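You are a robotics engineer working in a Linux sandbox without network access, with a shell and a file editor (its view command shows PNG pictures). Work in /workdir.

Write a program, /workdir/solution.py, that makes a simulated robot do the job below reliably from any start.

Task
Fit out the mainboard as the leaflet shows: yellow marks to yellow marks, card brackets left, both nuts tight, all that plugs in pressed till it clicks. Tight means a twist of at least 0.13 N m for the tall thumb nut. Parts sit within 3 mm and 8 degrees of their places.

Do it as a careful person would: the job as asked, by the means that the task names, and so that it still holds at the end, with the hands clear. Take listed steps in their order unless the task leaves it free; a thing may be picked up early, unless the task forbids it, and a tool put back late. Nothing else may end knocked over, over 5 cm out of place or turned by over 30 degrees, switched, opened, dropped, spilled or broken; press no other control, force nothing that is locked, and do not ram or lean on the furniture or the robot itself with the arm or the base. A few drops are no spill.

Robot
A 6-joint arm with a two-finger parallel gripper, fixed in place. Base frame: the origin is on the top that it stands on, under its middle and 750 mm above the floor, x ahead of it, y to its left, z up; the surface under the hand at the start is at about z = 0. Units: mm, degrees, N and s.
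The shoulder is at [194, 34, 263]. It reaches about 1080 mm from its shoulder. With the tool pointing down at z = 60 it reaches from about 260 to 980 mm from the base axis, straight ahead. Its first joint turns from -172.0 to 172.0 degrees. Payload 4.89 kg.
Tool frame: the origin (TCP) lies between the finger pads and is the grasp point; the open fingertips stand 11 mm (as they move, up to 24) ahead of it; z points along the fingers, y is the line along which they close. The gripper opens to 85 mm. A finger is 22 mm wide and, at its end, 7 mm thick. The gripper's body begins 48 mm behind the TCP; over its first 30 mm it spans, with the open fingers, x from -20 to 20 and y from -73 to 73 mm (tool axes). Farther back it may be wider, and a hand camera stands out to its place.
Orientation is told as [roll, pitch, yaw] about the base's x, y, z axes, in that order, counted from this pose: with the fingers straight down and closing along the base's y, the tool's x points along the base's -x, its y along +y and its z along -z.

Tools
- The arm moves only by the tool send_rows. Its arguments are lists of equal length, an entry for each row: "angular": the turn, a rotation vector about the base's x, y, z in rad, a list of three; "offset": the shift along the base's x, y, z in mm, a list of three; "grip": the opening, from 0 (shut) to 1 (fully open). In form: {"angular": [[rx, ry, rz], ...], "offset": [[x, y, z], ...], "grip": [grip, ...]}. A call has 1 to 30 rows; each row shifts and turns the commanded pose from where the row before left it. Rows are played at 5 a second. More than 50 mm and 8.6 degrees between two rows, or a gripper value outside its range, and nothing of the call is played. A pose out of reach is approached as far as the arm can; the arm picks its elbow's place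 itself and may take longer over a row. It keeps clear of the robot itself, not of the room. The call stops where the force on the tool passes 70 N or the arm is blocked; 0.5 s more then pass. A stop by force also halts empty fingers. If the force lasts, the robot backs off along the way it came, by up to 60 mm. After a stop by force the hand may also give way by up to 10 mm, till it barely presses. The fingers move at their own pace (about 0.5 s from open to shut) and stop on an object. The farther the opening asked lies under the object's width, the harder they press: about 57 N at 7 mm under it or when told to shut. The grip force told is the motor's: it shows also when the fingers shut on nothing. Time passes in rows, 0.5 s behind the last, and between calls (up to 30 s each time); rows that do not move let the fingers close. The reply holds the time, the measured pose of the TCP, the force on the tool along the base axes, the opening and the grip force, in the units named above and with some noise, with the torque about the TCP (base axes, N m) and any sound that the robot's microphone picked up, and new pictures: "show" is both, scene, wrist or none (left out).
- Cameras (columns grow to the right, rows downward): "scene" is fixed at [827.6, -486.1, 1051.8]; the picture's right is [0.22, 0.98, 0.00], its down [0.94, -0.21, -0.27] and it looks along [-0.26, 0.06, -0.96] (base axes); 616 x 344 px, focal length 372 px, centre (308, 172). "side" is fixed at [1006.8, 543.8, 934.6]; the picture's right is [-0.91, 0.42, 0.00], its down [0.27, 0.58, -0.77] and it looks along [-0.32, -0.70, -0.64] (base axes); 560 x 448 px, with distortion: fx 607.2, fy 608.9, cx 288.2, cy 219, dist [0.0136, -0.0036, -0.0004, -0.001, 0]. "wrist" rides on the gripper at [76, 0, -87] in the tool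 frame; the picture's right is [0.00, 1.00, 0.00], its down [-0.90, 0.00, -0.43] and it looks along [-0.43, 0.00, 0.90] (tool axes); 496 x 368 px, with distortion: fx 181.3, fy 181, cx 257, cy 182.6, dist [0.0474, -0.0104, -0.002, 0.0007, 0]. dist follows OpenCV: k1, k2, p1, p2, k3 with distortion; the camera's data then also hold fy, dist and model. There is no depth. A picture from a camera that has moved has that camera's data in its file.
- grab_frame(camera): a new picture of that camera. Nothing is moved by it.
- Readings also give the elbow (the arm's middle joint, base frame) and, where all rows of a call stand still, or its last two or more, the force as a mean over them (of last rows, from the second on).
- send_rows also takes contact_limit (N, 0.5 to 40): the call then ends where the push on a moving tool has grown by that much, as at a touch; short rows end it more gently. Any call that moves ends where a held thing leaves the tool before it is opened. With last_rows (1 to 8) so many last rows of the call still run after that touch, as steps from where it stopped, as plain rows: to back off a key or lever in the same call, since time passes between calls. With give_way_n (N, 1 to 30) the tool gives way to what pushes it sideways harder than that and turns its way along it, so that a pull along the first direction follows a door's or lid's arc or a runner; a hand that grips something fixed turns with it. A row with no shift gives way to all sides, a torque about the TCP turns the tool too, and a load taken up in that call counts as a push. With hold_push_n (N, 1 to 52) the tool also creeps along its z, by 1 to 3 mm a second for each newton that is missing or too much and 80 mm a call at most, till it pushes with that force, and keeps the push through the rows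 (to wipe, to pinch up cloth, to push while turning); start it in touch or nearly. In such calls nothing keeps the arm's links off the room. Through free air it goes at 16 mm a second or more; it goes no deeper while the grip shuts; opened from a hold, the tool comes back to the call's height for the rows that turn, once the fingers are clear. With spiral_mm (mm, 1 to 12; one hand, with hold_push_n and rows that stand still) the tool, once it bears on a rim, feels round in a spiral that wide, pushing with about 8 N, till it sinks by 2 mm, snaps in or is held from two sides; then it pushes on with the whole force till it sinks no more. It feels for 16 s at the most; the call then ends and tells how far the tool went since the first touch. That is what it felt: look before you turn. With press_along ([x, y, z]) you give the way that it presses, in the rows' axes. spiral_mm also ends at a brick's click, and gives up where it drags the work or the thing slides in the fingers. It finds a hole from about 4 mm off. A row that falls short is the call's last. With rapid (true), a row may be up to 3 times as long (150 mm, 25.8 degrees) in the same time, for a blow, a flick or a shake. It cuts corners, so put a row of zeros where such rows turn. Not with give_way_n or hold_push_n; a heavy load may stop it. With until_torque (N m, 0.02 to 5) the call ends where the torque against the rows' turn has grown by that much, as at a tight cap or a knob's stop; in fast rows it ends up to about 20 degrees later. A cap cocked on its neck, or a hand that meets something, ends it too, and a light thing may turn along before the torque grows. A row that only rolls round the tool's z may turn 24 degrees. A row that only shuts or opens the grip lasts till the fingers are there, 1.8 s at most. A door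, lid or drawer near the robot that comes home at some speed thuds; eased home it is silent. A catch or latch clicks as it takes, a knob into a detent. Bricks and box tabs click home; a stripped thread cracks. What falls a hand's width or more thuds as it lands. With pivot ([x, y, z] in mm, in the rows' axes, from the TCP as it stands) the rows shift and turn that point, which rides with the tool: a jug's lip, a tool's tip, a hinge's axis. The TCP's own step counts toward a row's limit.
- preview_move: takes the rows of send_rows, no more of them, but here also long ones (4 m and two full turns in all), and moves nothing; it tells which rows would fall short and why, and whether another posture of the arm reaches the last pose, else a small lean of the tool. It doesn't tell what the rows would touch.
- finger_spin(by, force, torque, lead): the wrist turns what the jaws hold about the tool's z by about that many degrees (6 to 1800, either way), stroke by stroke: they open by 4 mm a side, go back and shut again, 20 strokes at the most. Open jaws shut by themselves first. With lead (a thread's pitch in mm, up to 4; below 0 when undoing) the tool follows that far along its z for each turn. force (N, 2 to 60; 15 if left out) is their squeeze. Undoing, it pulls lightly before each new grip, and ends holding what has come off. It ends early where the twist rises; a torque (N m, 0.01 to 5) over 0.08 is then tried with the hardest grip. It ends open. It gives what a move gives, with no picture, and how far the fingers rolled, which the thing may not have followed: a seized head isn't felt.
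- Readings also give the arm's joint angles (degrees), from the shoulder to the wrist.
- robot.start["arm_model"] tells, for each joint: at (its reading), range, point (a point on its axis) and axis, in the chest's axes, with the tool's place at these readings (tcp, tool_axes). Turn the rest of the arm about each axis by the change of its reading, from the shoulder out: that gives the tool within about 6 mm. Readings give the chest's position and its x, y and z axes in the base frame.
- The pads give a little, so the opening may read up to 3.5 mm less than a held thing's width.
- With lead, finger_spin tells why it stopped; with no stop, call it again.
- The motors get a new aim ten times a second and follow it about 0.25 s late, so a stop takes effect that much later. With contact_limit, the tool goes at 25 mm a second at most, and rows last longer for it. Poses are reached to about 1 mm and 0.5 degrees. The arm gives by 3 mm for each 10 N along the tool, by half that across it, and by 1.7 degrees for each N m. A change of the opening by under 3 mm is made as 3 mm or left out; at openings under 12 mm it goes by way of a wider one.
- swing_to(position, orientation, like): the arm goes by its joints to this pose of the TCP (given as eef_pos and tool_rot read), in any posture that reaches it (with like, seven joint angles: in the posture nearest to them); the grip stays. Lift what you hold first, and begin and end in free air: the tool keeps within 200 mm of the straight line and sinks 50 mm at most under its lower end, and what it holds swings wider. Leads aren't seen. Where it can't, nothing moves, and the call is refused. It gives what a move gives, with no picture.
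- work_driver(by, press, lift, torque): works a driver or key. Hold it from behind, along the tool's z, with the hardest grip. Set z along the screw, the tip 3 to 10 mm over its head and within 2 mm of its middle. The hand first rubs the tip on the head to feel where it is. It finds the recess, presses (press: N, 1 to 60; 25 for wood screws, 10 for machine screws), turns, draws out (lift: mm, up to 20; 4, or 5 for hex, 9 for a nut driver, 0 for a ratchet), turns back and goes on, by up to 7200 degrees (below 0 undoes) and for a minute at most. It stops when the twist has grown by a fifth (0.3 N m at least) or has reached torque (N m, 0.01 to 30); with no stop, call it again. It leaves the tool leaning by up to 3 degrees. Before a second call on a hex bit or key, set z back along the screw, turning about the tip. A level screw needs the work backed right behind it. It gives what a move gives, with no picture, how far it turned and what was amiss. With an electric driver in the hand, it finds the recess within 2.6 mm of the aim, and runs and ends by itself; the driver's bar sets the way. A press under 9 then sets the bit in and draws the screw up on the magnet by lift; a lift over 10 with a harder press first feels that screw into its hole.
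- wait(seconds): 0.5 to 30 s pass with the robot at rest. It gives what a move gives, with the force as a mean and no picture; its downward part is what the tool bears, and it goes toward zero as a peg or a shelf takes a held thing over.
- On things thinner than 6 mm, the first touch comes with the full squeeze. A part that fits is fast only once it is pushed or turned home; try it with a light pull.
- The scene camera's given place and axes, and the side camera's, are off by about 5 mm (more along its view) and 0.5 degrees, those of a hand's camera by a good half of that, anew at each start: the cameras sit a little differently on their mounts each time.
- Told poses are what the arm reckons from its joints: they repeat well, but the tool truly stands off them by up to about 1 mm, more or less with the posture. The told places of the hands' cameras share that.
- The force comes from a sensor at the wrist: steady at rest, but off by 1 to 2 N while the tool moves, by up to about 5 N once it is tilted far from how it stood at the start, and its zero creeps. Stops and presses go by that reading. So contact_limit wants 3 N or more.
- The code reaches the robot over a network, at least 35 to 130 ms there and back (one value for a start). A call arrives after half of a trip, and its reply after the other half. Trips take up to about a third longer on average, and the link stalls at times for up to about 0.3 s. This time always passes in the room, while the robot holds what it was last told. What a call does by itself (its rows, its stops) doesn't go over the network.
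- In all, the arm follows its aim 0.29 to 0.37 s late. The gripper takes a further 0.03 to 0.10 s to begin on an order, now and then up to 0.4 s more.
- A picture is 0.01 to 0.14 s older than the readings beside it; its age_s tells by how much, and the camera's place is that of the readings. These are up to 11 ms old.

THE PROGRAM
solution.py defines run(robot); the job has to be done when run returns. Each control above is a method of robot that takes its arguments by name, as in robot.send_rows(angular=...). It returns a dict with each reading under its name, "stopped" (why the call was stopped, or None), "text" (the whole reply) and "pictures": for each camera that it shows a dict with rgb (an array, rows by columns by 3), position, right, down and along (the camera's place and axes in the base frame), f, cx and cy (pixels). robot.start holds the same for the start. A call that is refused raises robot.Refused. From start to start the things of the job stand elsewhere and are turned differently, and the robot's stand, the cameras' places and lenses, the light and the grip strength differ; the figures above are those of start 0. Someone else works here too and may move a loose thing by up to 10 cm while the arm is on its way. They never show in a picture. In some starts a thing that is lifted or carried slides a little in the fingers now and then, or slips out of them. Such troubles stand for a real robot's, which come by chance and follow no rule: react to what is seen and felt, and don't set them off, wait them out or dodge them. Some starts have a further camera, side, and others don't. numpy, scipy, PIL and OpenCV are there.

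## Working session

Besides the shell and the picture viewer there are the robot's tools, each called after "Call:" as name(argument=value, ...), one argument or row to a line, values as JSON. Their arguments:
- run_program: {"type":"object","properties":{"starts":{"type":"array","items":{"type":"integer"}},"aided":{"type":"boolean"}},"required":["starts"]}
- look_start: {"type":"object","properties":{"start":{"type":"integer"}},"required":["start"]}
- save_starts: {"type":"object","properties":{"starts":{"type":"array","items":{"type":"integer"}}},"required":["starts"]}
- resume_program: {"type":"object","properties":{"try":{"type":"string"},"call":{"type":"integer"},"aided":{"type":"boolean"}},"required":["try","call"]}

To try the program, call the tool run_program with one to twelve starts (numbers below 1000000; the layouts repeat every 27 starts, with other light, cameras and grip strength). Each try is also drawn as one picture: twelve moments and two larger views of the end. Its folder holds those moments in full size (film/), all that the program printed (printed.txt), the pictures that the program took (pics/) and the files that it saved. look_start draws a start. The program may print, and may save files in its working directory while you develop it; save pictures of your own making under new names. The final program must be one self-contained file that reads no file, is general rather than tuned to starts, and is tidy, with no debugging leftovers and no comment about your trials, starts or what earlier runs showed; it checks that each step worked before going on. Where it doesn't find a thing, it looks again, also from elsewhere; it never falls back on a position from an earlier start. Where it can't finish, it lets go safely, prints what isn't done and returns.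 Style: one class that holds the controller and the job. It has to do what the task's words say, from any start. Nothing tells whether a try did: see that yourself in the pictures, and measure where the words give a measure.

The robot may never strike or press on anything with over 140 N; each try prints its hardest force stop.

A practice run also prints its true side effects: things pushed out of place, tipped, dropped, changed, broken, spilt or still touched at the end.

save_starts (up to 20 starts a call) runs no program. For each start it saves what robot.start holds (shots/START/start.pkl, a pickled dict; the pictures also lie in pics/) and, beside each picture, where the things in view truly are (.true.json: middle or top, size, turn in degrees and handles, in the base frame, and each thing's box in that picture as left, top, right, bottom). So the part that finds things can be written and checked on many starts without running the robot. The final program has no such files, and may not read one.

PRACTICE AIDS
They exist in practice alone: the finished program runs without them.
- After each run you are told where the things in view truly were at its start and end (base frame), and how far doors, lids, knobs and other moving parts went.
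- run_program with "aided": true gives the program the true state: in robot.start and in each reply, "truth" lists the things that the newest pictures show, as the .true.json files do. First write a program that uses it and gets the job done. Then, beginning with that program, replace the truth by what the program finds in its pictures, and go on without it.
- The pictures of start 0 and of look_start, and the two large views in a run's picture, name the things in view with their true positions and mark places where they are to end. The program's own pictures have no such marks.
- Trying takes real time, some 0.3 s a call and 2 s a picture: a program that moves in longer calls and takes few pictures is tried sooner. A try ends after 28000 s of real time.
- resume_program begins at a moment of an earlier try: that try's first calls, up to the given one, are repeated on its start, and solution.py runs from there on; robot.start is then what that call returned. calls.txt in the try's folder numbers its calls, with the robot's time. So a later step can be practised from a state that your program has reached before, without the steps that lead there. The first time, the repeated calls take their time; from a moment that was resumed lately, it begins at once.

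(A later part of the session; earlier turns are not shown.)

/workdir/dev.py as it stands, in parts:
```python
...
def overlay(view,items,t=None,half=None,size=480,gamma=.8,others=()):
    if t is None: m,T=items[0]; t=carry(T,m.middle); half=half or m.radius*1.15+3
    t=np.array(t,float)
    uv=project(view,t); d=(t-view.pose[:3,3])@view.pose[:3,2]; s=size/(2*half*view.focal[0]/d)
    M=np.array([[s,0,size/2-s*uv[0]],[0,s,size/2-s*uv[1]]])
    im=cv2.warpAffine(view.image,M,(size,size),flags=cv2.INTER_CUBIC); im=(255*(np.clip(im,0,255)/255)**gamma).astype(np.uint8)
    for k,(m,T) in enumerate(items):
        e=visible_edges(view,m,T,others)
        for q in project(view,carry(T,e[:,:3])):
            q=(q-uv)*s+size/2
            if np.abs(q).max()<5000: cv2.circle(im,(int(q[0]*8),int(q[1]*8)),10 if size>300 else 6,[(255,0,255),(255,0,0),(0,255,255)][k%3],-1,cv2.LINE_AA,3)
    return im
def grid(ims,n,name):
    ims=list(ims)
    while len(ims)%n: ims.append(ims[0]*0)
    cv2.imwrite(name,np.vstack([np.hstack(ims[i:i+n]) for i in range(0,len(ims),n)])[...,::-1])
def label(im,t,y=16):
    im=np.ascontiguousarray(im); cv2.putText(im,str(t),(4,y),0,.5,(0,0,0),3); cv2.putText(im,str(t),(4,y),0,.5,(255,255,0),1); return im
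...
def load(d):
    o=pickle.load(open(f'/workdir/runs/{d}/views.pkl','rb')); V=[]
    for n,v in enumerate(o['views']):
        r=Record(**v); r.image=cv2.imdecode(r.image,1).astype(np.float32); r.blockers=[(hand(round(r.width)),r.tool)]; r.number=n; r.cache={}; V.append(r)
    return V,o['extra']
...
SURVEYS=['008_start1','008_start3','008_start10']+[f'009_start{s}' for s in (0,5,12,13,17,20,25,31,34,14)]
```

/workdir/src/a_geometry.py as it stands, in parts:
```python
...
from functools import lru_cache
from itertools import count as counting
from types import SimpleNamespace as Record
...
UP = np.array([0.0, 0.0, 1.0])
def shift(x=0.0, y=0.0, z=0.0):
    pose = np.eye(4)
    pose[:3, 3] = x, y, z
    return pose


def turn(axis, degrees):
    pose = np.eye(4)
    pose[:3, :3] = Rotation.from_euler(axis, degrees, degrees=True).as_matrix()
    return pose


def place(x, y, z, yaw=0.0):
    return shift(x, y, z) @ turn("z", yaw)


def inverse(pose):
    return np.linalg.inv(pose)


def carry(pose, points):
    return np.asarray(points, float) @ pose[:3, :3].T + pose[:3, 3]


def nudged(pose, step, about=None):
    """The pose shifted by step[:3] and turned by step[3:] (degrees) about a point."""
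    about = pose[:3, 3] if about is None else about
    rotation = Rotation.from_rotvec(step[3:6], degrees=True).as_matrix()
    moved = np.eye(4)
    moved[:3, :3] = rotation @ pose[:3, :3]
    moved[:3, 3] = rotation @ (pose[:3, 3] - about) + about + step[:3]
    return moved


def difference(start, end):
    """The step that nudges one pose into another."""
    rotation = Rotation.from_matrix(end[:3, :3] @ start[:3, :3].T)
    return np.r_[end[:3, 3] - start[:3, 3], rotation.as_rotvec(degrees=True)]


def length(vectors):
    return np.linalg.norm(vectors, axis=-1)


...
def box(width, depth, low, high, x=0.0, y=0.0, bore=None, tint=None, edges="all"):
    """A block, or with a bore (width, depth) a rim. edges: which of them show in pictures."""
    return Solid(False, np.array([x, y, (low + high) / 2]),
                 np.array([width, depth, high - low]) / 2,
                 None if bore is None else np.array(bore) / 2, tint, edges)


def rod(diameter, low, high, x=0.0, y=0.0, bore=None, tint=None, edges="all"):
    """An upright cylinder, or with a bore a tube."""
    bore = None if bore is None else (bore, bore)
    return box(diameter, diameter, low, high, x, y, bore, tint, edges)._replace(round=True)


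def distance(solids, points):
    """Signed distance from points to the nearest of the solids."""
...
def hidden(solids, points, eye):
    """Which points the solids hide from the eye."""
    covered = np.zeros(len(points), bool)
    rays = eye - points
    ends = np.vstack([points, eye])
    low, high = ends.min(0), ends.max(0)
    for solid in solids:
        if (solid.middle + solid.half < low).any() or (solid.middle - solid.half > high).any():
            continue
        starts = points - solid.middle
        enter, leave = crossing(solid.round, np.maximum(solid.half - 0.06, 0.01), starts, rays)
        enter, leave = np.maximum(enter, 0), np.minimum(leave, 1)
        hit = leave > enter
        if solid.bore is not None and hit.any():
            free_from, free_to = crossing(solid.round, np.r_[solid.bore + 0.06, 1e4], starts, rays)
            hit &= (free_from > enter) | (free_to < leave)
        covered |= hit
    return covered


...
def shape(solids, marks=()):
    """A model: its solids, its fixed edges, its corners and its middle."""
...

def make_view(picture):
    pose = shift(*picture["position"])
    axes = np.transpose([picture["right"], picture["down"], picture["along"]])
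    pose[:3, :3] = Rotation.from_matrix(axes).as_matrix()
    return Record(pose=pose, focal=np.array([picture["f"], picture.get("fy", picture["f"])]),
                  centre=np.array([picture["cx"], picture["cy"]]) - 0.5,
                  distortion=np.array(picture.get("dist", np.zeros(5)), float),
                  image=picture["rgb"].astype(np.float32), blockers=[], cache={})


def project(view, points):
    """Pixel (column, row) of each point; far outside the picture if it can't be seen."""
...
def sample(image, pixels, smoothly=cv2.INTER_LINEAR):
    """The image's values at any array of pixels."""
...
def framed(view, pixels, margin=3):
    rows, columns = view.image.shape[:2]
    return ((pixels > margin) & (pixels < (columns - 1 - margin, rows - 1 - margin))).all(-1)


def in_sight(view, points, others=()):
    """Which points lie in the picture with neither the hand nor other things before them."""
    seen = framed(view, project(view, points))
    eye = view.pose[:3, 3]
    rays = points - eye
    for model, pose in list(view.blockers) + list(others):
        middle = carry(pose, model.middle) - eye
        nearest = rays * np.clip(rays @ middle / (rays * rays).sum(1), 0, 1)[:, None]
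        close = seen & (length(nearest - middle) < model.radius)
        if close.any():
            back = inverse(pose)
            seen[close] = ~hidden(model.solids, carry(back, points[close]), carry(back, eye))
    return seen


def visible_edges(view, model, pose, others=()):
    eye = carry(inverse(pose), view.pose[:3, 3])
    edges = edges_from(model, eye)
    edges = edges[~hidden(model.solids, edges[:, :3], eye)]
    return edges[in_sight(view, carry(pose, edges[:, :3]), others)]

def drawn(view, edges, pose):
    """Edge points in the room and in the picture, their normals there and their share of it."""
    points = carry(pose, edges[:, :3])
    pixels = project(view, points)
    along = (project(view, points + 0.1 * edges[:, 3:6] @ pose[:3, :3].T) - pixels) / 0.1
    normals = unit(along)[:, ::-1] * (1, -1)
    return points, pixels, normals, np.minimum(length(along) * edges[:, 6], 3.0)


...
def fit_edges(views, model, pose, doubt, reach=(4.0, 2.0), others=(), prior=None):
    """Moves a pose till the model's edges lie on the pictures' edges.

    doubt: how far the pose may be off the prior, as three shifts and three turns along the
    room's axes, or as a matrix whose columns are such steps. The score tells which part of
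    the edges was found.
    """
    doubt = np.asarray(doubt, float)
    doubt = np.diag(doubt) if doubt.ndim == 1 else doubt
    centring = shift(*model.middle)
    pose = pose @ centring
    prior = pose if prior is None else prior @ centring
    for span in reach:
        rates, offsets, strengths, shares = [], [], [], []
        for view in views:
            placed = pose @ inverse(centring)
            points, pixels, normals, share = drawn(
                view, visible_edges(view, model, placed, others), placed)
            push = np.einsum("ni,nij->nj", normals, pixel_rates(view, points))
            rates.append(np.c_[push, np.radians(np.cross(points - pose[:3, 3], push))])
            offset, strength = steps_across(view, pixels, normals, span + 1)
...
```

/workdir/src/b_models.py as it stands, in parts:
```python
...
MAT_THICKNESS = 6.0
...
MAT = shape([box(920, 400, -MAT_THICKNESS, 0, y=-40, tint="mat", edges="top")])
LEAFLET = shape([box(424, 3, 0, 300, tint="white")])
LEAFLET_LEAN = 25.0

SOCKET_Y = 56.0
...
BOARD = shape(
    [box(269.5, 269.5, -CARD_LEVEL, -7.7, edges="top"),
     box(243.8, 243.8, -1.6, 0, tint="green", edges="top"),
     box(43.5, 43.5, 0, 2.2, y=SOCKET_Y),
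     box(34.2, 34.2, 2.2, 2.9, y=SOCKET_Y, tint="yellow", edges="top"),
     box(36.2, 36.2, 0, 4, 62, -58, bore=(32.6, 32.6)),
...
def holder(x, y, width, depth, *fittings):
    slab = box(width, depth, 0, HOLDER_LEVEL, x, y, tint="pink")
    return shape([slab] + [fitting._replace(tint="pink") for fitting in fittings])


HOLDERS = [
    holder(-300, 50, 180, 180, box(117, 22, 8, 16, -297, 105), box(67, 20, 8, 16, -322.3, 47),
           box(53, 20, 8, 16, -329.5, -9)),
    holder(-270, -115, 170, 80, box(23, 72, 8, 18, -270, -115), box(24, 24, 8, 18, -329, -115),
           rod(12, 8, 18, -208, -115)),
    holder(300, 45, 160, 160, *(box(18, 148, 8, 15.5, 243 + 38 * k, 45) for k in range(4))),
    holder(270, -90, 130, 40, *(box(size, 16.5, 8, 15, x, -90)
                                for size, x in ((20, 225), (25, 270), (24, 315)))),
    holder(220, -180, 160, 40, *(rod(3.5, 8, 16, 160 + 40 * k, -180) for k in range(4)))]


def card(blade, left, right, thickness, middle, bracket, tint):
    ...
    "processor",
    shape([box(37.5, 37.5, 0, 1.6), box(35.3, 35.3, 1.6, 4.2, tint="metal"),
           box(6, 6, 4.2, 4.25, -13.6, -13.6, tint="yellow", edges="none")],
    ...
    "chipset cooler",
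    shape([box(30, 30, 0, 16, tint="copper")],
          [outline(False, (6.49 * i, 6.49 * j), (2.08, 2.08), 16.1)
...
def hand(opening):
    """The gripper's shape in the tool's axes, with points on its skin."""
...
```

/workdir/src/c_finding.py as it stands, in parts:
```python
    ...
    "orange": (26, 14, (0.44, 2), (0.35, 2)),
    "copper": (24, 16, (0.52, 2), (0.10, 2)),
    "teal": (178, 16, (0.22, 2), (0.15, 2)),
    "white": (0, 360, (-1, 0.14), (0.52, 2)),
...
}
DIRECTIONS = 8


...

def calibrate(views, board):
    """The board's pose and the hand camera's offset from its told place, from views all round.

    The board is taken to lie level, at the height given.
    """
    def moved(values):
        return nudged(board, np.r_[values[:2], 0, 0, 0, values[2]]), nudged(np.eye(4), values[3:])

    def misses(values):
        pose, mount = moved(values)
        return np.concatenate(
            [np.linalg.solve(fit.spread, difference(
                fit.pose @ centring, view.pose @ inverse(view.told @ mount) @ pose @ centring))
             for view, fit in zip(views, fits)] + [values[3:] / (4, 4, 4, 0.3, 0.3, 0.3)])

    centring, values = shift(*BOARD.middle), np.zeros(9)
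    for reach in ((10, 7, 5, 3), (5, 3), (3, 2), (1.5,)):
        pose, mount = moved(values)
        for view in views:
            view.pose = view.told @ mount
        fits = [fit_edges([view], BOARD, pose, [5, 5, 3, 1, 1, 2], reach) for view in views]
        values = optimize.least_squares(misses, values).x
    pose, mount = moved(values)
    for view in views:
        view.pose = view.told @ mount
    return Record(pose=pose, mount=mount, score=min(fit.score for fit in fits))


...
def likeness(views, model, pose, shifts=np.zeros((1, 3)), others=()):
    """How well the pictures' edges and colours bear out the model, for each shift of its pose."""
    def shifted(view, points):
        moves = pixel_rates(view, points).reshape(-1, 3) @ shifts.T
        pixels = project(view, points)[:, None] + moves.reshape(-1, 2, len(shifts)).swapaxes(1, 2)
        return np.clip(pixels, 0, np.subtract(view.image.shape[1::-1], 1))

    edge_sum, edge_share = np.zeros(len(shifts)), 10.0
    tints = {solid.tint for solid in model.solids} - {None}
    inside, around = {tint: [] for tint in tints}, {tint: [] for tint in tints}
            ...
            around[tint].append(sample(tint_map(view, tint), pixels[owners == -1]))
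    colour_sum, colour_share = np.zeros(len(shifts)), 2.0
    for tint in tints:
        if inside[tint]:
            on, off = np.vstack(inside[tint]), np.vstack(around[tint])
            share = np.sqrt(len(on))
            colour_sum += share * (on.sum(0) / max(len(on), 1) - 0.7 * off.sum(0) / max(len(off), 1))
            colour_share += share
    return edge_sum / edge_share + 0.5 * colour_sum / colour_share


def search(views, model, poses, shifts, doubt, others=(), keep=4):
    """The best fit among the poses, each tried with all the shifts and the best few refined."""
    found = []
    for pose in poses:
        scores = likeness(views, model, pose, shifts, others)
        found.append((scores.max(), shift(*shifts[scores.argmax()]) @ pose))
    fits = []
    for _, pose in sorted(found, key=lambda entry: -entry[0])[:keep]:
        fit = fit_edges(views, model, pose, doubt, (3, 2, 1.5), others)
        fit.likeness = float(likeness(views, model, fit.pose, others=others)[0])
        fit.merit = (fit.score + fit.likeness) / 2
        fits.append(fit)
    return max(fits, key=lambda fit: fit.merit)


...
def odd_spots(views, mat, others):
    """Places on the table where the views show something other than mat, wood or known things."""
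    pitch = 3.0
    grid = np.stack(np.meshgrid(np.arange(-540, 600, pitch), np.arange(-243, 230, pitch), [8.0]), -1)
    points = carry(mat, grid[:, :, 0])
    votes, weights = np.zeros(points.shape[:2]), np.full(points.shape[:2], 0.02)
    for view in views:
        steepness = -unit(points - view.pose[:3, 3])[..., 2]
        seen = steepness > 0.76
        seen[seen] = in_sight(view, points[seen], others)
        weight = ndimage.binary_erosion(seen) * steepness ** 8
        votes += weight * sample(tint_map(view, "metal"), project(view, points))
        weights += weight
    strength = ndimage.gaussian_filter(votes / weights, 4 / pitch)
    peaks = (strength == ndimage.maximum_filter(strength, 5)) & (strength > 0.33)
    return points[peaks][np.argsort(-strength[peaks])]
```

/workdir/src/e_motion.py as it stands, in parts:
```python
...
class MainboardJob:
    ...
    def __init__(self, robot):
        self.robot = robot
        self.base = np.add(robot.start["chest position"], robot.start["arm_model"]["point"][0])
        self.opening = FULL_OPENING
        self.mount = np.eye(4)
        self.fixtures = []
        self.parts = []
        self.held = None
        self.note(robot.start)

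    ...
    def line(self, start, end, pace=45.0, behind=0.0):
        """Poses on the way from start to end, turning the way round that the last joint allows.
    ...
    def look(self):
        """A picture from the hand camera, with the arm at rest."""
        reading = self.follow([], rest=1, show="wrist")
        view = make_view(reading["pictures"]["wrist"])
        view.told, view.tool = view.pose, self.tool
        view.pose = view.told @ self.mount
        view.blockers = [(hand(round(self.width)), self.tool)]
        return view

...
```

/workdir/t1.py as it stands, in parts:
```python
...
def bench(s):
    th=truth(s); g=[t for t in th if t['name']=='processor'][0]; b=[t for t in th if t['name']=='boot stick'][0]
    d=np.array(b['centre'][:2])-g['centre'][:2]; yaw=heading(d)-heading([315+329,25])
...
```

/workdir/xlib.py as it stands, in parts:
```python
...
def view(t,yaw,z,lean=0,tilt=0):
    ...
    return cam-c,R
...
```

View /workdir/v/b.png

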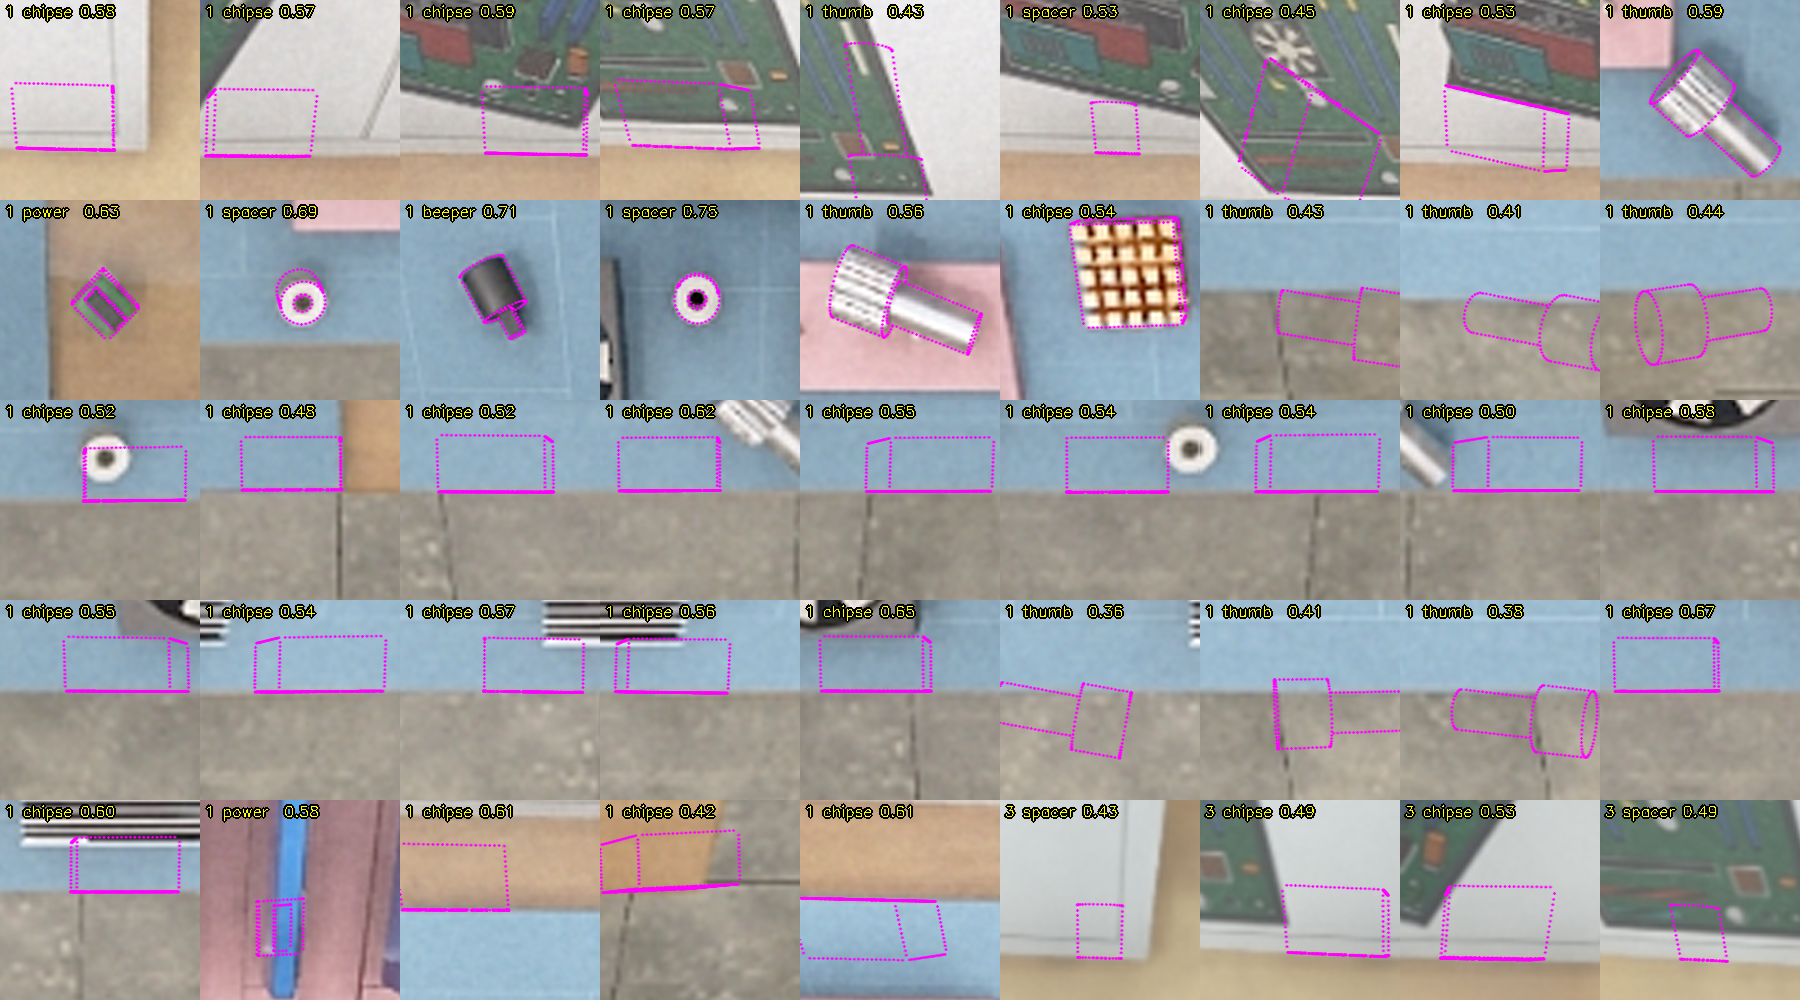

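```bash
cd /workdir; cat t1.py; cat > t6.py <<'E'
from dev import *
from t1 import truth,bench
ims=[]
for s in (0,1,2,4,7,8,9,11,15,16,18,19,21,22,23,24,26,33):
    st=pickle.load(open(f'shots/{s}/start.pkl','rb')); v=make_view(st['pictures']['scene']); M=bench(s)
    g=np.stack(np.meshgrid(np.arange(-700,700,2.5),np.arange(560,-300,-2.5),[0.]),-1)[:,:,0]
    im=sample(v.image,project(v,carry(M,g))).astype(np.uint8).copy()
    for Y in (200,300): cv2.line(im,(0,int((560-Y)/2.5)),(560,int((560-Y)/2.5)),(255,0,255),1)
    ims.append(label(im,s))
grid(ims[:12],3,'v/a.png'); grid(ims[12:],3,'v/b.png')
E
python t6.py
```

```text
from dev import *
import json
def truth(s):
    T={}
    for c in('scene','side','wrist'):
        try: th=json.load(open(f'shots/{s}/pics/000_{c}.true.json'))['things']
        except Exception: continue
        for t in th: T[(t['name'],tuple(t['centre']))]=t
    return list(T.values())
def bench(s):
    th=truth(s); g=[t for t in th if t['name']=='processor'][0]; b=[t for t in th if t['name']=='boot stick'][0]
    d=np.array(b['centre'][:2])-g['centre'][:2]; yaw=heading(d)-heading([315+329,25])
    R=place(0,0,0,yaw); return shift(*(np.r_[b['centre'][:2],6]-carry(R,[315,-90,0])))@R
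if __name__=='__main__':
  for s in range(27):
    B=bench(s); Bi=inverse(B); o=f"{s:2d} {B[0,3]:.0f},{B[1,3]:.0f},{heading(B[:3,0]):.1f} |"
    for t in truth(s):
        if t['name'] in('spacer','beeper','power switch','heat sink','mainboard'):
            p=carry(Bi,t['centre']); o+=f" {t['name'][:2]}({p[0]:.0f},{p[1]:.0f},{p[2]:.0f},t{t['tilt']}"+(f",y{t['yaw']:.0f})" if t['name'][0] in 'hm' else ')')
    print(o)
```

View /workdir/v/a.png

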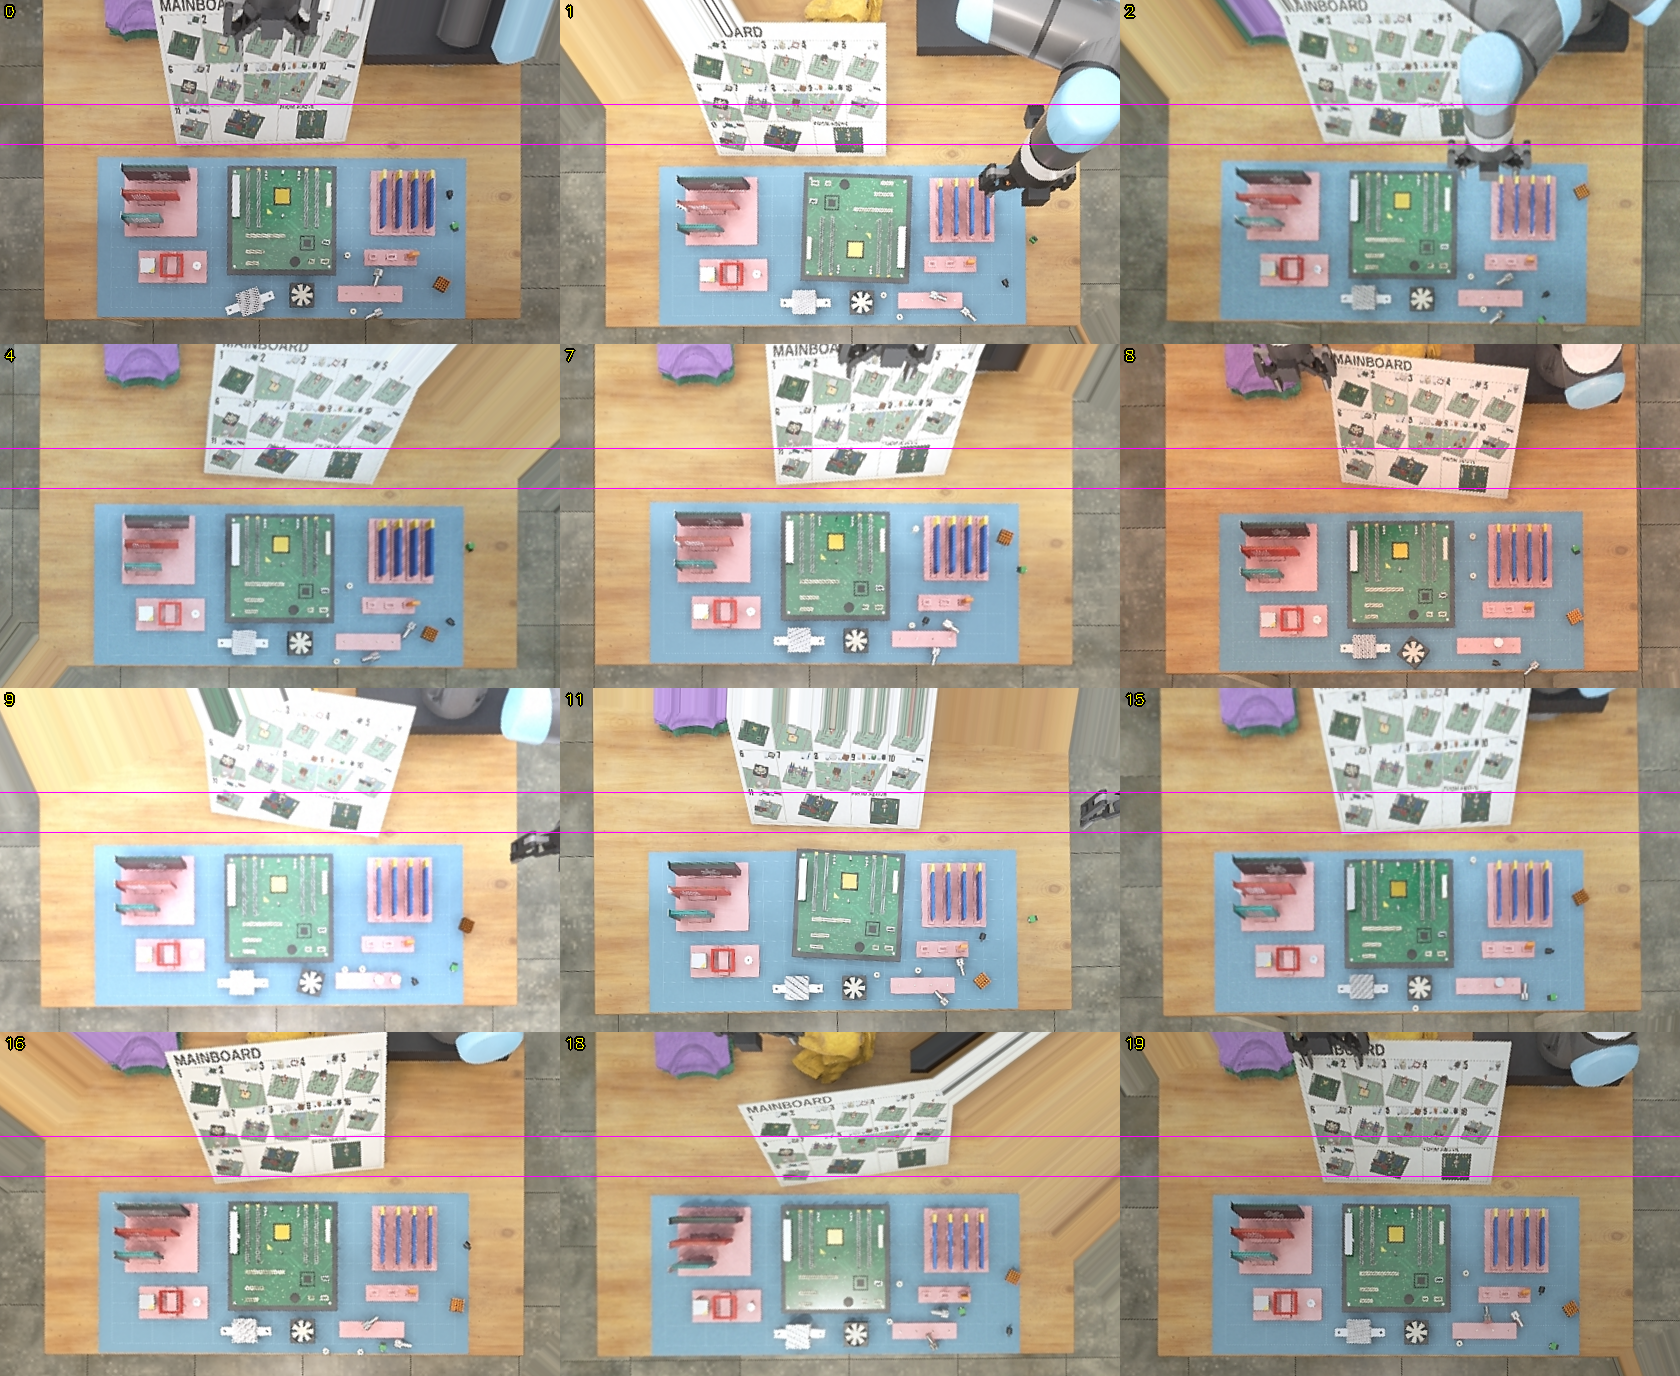

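```bash
cd /workdir
cat t4.py; python - <<'E'
from dev import *
CAL=pickle.load(open('cal.pkl','rb'))
for d in SURVEYS:
    V,x=load(d); mount,B,M=CAL[d]; v=V[0]; v.pose=v.told@mount
    f=lambda P:np.median(sample(v.image,project(v,carry(M,np.array(P,float)))),0).round()
    print(d,f([(x,y,0) for x in(-430,-180,180,420) for y in range(-200,150,20)]),f([(x,-190,8) for x in range(150,290,10)]+[(-230,y,8) for y in range(-30,30,5)]),f([(x,y,16) for x in range(-30,30,5) for y in(-20,-60,-10)]),f([(x,y,-6) for x in (-490,490) for y in range(-200,150,20)]), f([(x,-130,9) for x in range(-90,90,10)]))
E
```

```text
from dev import *
import collections,colorsys
CAL={}; S=collections.defaultdict(list)
for d in SURVEYS:
    V,x=load(d); t=time.time(); c=calibrate(V[1:5]+[V[k] for k in (11,12,15,16)],x['B']); print(d,round(c.score,2),difference(np.eye(4),c.mount).round(2),difference(x['B'],c.pose).round(2)[[0,1,5]],round(time.time()-t,1),end=' ')
    for v in V: v.pose=v.told@c.mount
    H=shape([s for h in HOLDERS for s in h.solids[:1]]); f=fit_edges(V[5:],H,x['M'],[3,3,.01,.01,.01,1],(4,2)); M=f.pose; CAL[d]=(c.mount,c.pose,M)
    items=[(h,M) for h in HOLDERS]+[(BOARD,c.pose)]+[(k.model,M@h) for k in LEAFLET_ORDER for h in k.homes]
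    mats=[]
    for v in V[5:]:
        for m,P in items+[(MAT,M)]:
            if length(carry(P,m.middle)[:2]-v.pose[:2,3])>200+m.radius*(m is MAT): continue
            pts,own=paint(v,m,P,[(a,b) for a,b in items if a is not m]); col=sample(v.image,project(v,pts))
            for n,s in enumerate(m.solids):
                if s.tint and (own==n).sum()>3:
                    S[s.tint].append(col[own==n])
                    if s.tint=='mat': mats.append(np.median(col[own==n],0))
        p=carry(M,[[520,y,-6] for y in range(-200,200,20)]); p=p[in_sight(v,p)]
        if len(p): S['wood'].append(sample(v.image,project(v,p)))
    mats=np.array(mats); print(np.median(mats,0).round(),mats[:,2].min().round(),mats[:,2].max().round())
pickle.dump(CAL,open('cal.pkl','wb'))
for k,c in S.items():
    c=np.vstack(c)[None].astype(np.float32); h=cv2.cvtColor(c/255,cv2.COLOR_RGB2HSV)[0]
    if k in('pink','red'): h[:,0]=wrap(h[:,0])
    print(k,len(h),*[np.percentile(h[:,i],[2,10,50,90,98]).round(2 if i else 0) for i in range(3)])
008_start1 [137. 172. 195.] [239. 199. 205.] [129. 164. 141.] [206. 167. 115.] [126. 130. 135.]
008_start3 [132. 173. 196.] [223. 197. 204.] [139. 170. 152.] [190. 165. 118.] [123. 152. 171.]
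008_start10 [144. 185. 209.] [245. 206. 211.] [160. 201. 181.] [213. 180. 132.] [145. 147. 145.]
009_start0 [123. 155. 178.] [224. 180. 183.] [144. 175. 157.] [195. 161. 121.] [107. 106. 106.]
009_start5 [136. 179. 208.] [244. 208. 215.] [128. 172. 150.] [204. 171. 122.] [153. 161. 163.]
009_start12 [150. 188. 206.] [255. 220. 220.] [154. 177. 148.] [217. 177. 118.] [146. 176. 190.]
009_start13 [104. 143. 165.] [191. 171. 180.] [ 95. 140. 121.] [155. 132.  95.] [112. 123. 127.]
009_start17 [172. 203. 219.] [254. 234. 236.] [159. 198. 164.] [229. 190. 128.] [187. 180. 174.]
009_start20 [159. 190. 208.] [255. 220. 222.] [148. 184. 153.] [222. 176. 120.] [175. 166. 161.]
009_start25 [142. 180. 198.] [241. 205. 207.] [137. 177. 148.] [206. 169. 113.] [148. 146. 142.]
009_start31 [150. 188. 206.] [250. 222. 223.] [137. 183. 153.] [207. 176. 120.] [163. 164. 162.]
009_start34 [151. 184. 205.] [244. 206. 210.] [144. 182. 155.] [214. 174. 122.] [160. 156. 155.]
009_start14 [156. 201. 228.] [255. 231. 237.] [149. 194. 166.] [232. 194. 134.] [149. 150. 151.]
```

```bash
cd /workdir; python - <<'E'
s=open('src/a_geometry.py').read()
s=s.replace('''    return points, pixels, normals, np.minimum(length(along) * edges[:, 6], 3.0)
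''','''    shares = np.minimum(length(along) * edges[:, 6], 3.0)
    cells = np.unique(np.floor(pixels / 2) @ (1, 4096), return_inverse=True)[1]
    return points, pixels, normals, shares / np.maximum(np.bincount(cells, shares) / 3, 1)[cells]
''')
s=s.replace('''def make_view(picture):
''','''def make_view(picture, gain=1.0):
''')
s=s.replace('''image=picture["rgb"].astype(np.float32), blockers=[], cache={})''','''image=(picture["rgb"] * gain).astype(np.float32), blockers=[], cache={})''')
s=s.replace('''def nudged(pose''','''def centre(thing):
    return carry(thing.pose, thing.model.middle)


def nudged(pose''')
s=s.replace('''def in_sight(view, points, others=()):
    """Which points lie in the picture with neither the hand nor other things before them."""
    seen = framed(view, project(view, points))
    eye = view.pose[:3, 3]
    rays = points - eye
    for model, pose in list(view.blockers) + list(others):
        middle = carry(pose, model.middle) - eye
        nearest = rays * np.clip(rays @ middle / (rays * rays).sum(1), 0, 1)[:, None]
        close = seen & (length(nearest - middle) < model.radius)
        if close.any():
            back = inverse(pose)
            seen[close] = ~hidden(model.solids, carry(back, points[close]), carry(back, eye))
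    return seen
''','''def in_sight(view, points, others=()):
    """Which points lie in the picture with neither the hand nor other things before them."""
    seen = framed(view, project(view, points))
    eye = view.pose[:3, 3]
    for thing in [*view.blockers, *others]:
        if seen.any():
            back = inverse(thing.pose)
            seen[seen] = ~hidden(thing.model.solids, carry(back, points[seen]), carry(back, eye))
    return seen


def in_the_way(views, things, point, radius):
    """The things that may stand between a view and what lies within a radius of a point."""
    if not things:
        return []
    lines = np.vstack([np.linspace(point, view.pose[:3, 3], 20) for view in views])
    return [thing for thing in things if
            (np.abs(carry(inverse(thing.pose), lines) - thing.model.middle)
             < thing.model.half + radius + 8).all(1).any()]
''')
s=s.replace('''    low, high = ends.min(0), ends.max(0)
    for solid in solids:
        if (solid.middle + solid.half < low).any() or (solid.middle - solid.half > high).any():
            continue
''','''    middles, halves = np.array([(solid.middle, solid.half) for solid in solids]).swapaxes(0, 1)
    between = ((middles + halves > ends.min(0)) & (middles - halves < ends.max(0))).all(1)
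    for solid in compress(solids, between):
''')
s=s.replace('from itertools import count as counting','from itertools import compress, count as counting')
s=s.replace('''    centring = shift(*model.middle)
    pose = pose @ centring
''','''    centring = shift(*model.middle)
    others = in_the_way(views, others, carry(pose, model.middle), model.radius)
    pose = pose @ centring
''')
open('src/a_geometry.py','w').write(s)

s=open('src/e_motion.py').read()
s=s.replace("view.blockers = [(hand(round(self.width)), self.tool)]","view.blockers = [Record(model=hand(round(self.width)), pose=self.tool)]")
s=s.replace('make_view(reading["pictures"]["wrist"])','make_view(reading["pictures"]["wrist"], self.gain)')
s=s.replace("        self.mount = np.eye(4)\n","        self.mount = np.eye(4)\n        self.gain = np.ones(3)\n")
open('src/e_motion.py','w').write(s)

s=open('src/c_finding.py').read()
s=s.replace('''    "copper": (24, 16, (0.52, 2), (0.10, 2)),
''','')
s=s.replace('''DIRECTIONS = 8
''','''COLOURS = {"mat": (143, 183, 205), "pink": (243, 206, 210), "green": (125, 175, 145),
           "white": (225, 225, 220), "yellow": (240, 215, 120), None: (140, 142, 142)}
DIRECTIONS = 8
''')
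s=s.replace('''def calibrate(views''','''def match(view, model, middle, reach, pitch):
    """The likeliest flat pose of a large model within reach of a point, by its colours alone."""
    def chroma(image):
        return np.float32(image / (image.sum(-1, keepdims=True) + 30))

    def square(half):
        steps = np.arange(-int(half / pitch), int(half / pitch) + 1) * pitch
        return np.stack(np.meshgrid(steps, steps, [0.0]), -1)[:, :, 0]

    grid = square(model.radius) + model.middle
    drawing, covered = np.zeros(grid.shape), np.zeros(grid.shape[:2], bool)
    for solid in sorted(model.solids, key=lambda solid: solid.middle[2] + solid.half[2]):
        grid[..., 2] = solid.middle[2]
        inside = distance([solid], grid) < 0
        drawing[inside], covered[inside] = COLOURS[solid.tint], True
    drawing = (chroma(drawing) - chroma(drawing)[covered].mean(0)) * covered[..., None]
    ground = square(reach + model.radius) + middle
    pixels = project(view, ground)
    seen = framed(view, pixels)[..., None]
    picture = chroma(sample(cv2.GaussianBlur(view.image, (0, 0), 1), pixels))
    picture = np.float32((picture - cv2.blur(picture, grid.shape[:2])) * seen)
    best, half = Record(score=-1.0), len(grid) // 2
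    for yaw in np.arange(0, 360, 3.0):
        spin = cv2.getRotationMatrix2D((half, half), -yaw, 1)
        turned = cv2.warpAffine(np.float32(drawing), spin, grid.shape[:2])
        scores = cv2.matchTemplate(picture, turned, cv2.TM_CCORR) / (turned ** 2).sum()
        row, column = np.unravel_index(scores.argmax(), scores.shape)
        if scores[row, column] > best.score:
            pose = place(*ground[row + half, column + half], yaw) @ shift(*-model.middle[:2])
            best = Record(pose=pose, score=float(scores[row, column]))
    return best


def calibrate(views''')
s=s.replace('''    """How well the pictures' edges and colours bear out the model, for each shift of its pose."""''','''    """How well the pictures' edges and their colours bear out the model, for each shift of it."""''')
s=s.replace("    return edge_sum / edge_share + 0.5 * colour_sum / colour_share\n","    return edge_sum / edge_share, colour_sum / colour_share\n")
s=s.replace('''    found = []
    for pose in poses:
        scores = likeness(views, model, pose, shifts, others)
''','''    others = in_the_way(views, others, carry(poses[0], model.middle), model.radius)
    found = []
    for pose in poses:
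        edges, colours = likeness(views, model, pose, shifts, others)
        scores = edges + colours / 2
''')
s=s.replace('''        fit.likeness = float(likeness(views, model, fit.pose, others=others)[0])
        fit.merit = (fit.score + fit.likeness) / 2
''','''        fit.edges, fit.colours = np.ravel(likeness(views, model, fit.pose, others=others))
        fit.merit = (fit.score + fit.edges + fit.colours / 2) / 2
''')
s=s.replace('''    grid = np.stack(np.meshgrid(np.arange(-540, 600, pitch), np.arange(-243, 230, pitch), [8.0]), -1)
''','''    grid = np.stack(np.meshgrid(np.arange(-560, 560, pitch), np.arange(-240, 180, pitch), [8.0]), -1)
''')
s=s.replace('''        seen = steepness > 0.76
''','''        beyond = carry(inverse(mat), points + (points - view.pose[:3, 3]) * 0.05)
        seen = (steepness > 0.76) & (beyond[..., 1] > -238)
''')
open('src/c_finding.py','w').write(s)

s=open('src/b_models.py').read()
s=s.replace('''LEAFLET = shape([box(424, 3, 0, 300, tint="white")])
LEAFLET_LEAN = 25.0
''','''LEAFLET_SPACE = shape([box(580, 120, 0, 305, y=60)])
LEAFLET_FOOT = shift(0, 185, -MAT_THICKNESS) @ turn("x", -24)
''')
s=s.replace('tint="copper"','tint="metal"')
s=s.replace('''                                for size, x in ((20, 225), (25, 270), (24, 315)))),
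    holder(220, -180, 160, 40, *(rod(3.5, 8, 16, 160 + 40 * k, -180) for k in range(4)))]
''','''                                for size, x in ((20, 225), (25, 270), (24, 315)))),
    holder(220, -180, 160, 40, *(rod(3.5, 8, 16, 160 + 40 * k, -180) for k in range(4)))]
BENCH = shape(MAT.solids + [model.solids[0] for model in HOLDERS])
''')
open('src/b_models.py','w').write(s)
s=open('dev.py').read()
s=s.replace("r.blockers=[(hand(round(r.width)),r.tool)]","r.blockers=[Record(model=hand(round(r.width)),pose=r.tool)]")
s+='''T=lambda m,p:Record(model=m,pose=p)
'''
s=s.replace("m,T=items[0]; t=carry(T,m.middle)","m,P=items[0]; t=carry(P,m.middle)").replace("for k,(m,T) in","for k,(m,P) in").replace("view,m,T,others","view,m,P,others").replace("carry(T,e[:,:3])","carry(P,e[:,:3])")
open('dev.py','w').write(s)
E
cat > t7.py <<'E'
from dev import *
from t1 import bench
for s in range(40):
    st=pickle.load(open(f'shots/{s}/start.pkl','rb')); v=make_view(st['pictures']['scene']); M=bench(s); t=time.time()
    f=match(v,BENCH,np.array([0,0,10.]),950,12)
    print(s,round(f.score,2),difference(M,f.pose).round()[[0,1,5]],round(time.time()-t,1),end=' | ',flush=True)
E
timeout 500 python t7.py
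```

```text
0 0.85 [-9.  5.  0.] 0.6 | 1 0.79 [14.  4.  0.] 0.6 | 2 0.83 [2. 4. 0.] 0.5 | 3 0.69 [12.  4.  0.] 0.6 | 4 0.73 [  0. -10.   0.] 0.6 | 5 0.8 [14. -8.  0.] 0.6 | 6 0.89 [-10.  -8.   0.] 0.5 | 7 0.75 [  0. -10.   0.] 0.5 | 8 0.86 [14.  4.  0.] 0.5 | 9 0.63 [-10.  -8.   0.] 0.6 | 10 0.76 [ 2. -8.  0.] 0.5 | 11 0.74 [ 12. -22.   0.] 0.5 | 12 0.87 [4. 6. 0.] 0.6 | 13 0.92 [-10.  -8.   0.] 0.5 | 14 0.77 [  4. -10.   0.] 0.6 | 15 0.85 [12. -5.  0.] 0.5 | 16 0.84 [0. 4. 0.] 0.6 | 17 0.69 [4. 6. 0.] 0.6 | 18 0.72 [12. -8.  0.] 0.6 | 19 0.82 [ 2. -8.  0.] 0.6 | 20 0.79 [2. 4. 0.] 0.6 | 21 0.9 [  0. -10.   0.] 0.6 | 22 0.91 [  2. -10.   0.] 0.6 | 23 0.87 [2. 4. 0.] 0.6 | 24 0.82 [0. 2. 0.] 0.5 | 25 0.8 [14.  4.  0.] 0.6 | 26 0.68 [0. 2. 0.] 0.6 | 27 0.87 [ 3. -7.  0.] 0.6 | 28 0.67 [ 46. 272. -96.] 0.5 | 29 0.79 [2. 4. 0.] 0.6 | 30 0.79 [0. 4. 0.] 0.6 | 31 0.6 [0. 2. 0.] 0.6 | 32 0.74 [-10.  -8.   0.] 0.6 | 33 0.78 [14. -8.  0.] 0.5 | 34 0.69 [12.  2.  0.] 0.6 | 35 0.76 [-10.  -8.   0.] 0.5 | 36 0.81 [2. 4. 0.] 0.6 | 37 0.72 [2. 4. 0.] 0.6 | 38 0.77 [12.  2.  0.] 0.6 | 39 0.76 [ 4. -6.  0.] 0.5 | 
```

```bash
cd /workdir; python - <<'E'
s=open('src/c_finding.py').read()
old=s[s.index("    drawing = (chroma(drawing) -"):s.index("        row, column = np.unravel")]
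new='''    drawing = (chroma(drawing) - chroma(drawing)[covered].mean(0)) * covered[..., None]
    pixels = project(view, ground := square(reach + model.radius) + middle)
    picture = chroma(sample(cv2.GaussianBlur(view.image, (0, 0), 1), pixels))
    picture[~framed(view, pixels)] = np.median(chroma(view.image), (0, 1))
    best, half = Record(score=-1.0), len(grid) // 2
    for yaw in np.arange(0, 360, 3.0):
        spin = cv2.getRotationMatrix2D((half, half), -yaw, 1)
        turned, mask = (cv2.warpAffine(np.float32(layer), spin, grid.shape[:2])
                        for layer in (drawing, covered))
        scores = cv2.matchTemplate(picture - picture.mean((0, 1)), turned, cv2.TM_CCOEFF_NORMED,
                                   mask=np.uint8(mask > 0.5))
        scores[~(np.abs(scores) < 1)] = 0
'''
s=s.replace(old,new)
s=s.replace('''"white": (225, 225, 220), "yellow": (240, 215, 120), None''','''"wood": (207, 172, 120), "white": (225, 225, 220), "yellow": (240, 215, 120), None''')
open('src/c_finding.py','w').write(s)
s=open('src/b_models.py').read()
s=s.replace('''BENCH = shape(MAT.solids + [model.solids[0] for model in HOLDERS])''','''SLABS = shape([model.solids[0] for model in HOLDERS])
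BENCH = shape([box(980, 430, -10, -MAT_THICKNESS, y=-25, tint="wood"), BOARD.solids[1]._replace(
    middle=UP)] + MAT.solids + SLABS.solids)''')
open('src/b_models.py','w').write(s)
E
timeout 500 python t7.py
```

```text
0 0.82 [-6.  5.  0.] 2.3 | 1 0.81 [17.  4.  0.] 2.4 | 2 0.82 [5. 4. 0.] 2.3 | 3 0.8 [15.  4.  0.] 2.4 | 4 0.81 [  3. -10.   0.] 2.4 | 5 0.82 [ 5. -8.  0.] 2.5 | 6 0.84 [-7. -8.  0.] 2.4 | 7 0.79 [ -9. -10.   0.] 2.4 | 8 0.82 [17.  4.  0.] 2.4 | 9 0.85 [-7. -8.  0.] 2.4 | 10 0.79 [ 5. -8.  0.] 2.4 | 11 0.8 [  3. -22.   0.] 2.3 | 12 0.81 [7. 6. 0.] 2.2 | 13 0.8 [-7. -8.  0.] 2.3 | 14 0.79 [  7. -10.   0.] 2.3 | 15 0.84 [ 3. -5.  0.] 2.4 | 16 0.85 [3. 4. 0.] 2.3 | 17 0.83 [7. 6. 0.] 2.3 | 18 0.84 [ 3. -8.  0.] 2.4 | 19 0.83 [ 5. -8.  0.] 2.4 | 20 0.83 [-7.  4.  0.] 2.4 | 21 0.81 [  3. -10.   0.] 2.3 | 22 0.83 [  5. -10.   0.] 2.1 | 23 0.79 [5. 4. 0.] 2.1 | 24 0.82 [-9.  2.  0.] 2.1 | 25 0.84 [5. 4. 0.] 2.1 | 26 0.82 [3. 2. 0.] 2.1 | 27 0.8 [ 6. -7.  0.] 2.3 | 28 0.61 [ 5. -8.  0.] 2.3 | 29 0.85 [5. 4. 0.] 2.3 | 30 0.79 [-9.  4.  0.] 2.1 | 31 0.8 [-9.  2.  0.] 2.1 | 32 0.82 [-7. -8.  0.] 2.1 | 33 0.79 [ 5. -8.  0.] 2.1 | 34 0.79 [15.  2.  0.] 2.1 | 35 0.78 [-7. -8.  0.] 2.3 | 36 0.81 [5. 4. 0.] 2.2 | 37 0.76 [-7.  4.  0.] 2.3 | 38 0.79 [3. 2. 0.] 2.2 | 39 0.76 [ 7. -6.  0.] 2.3 | 
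```

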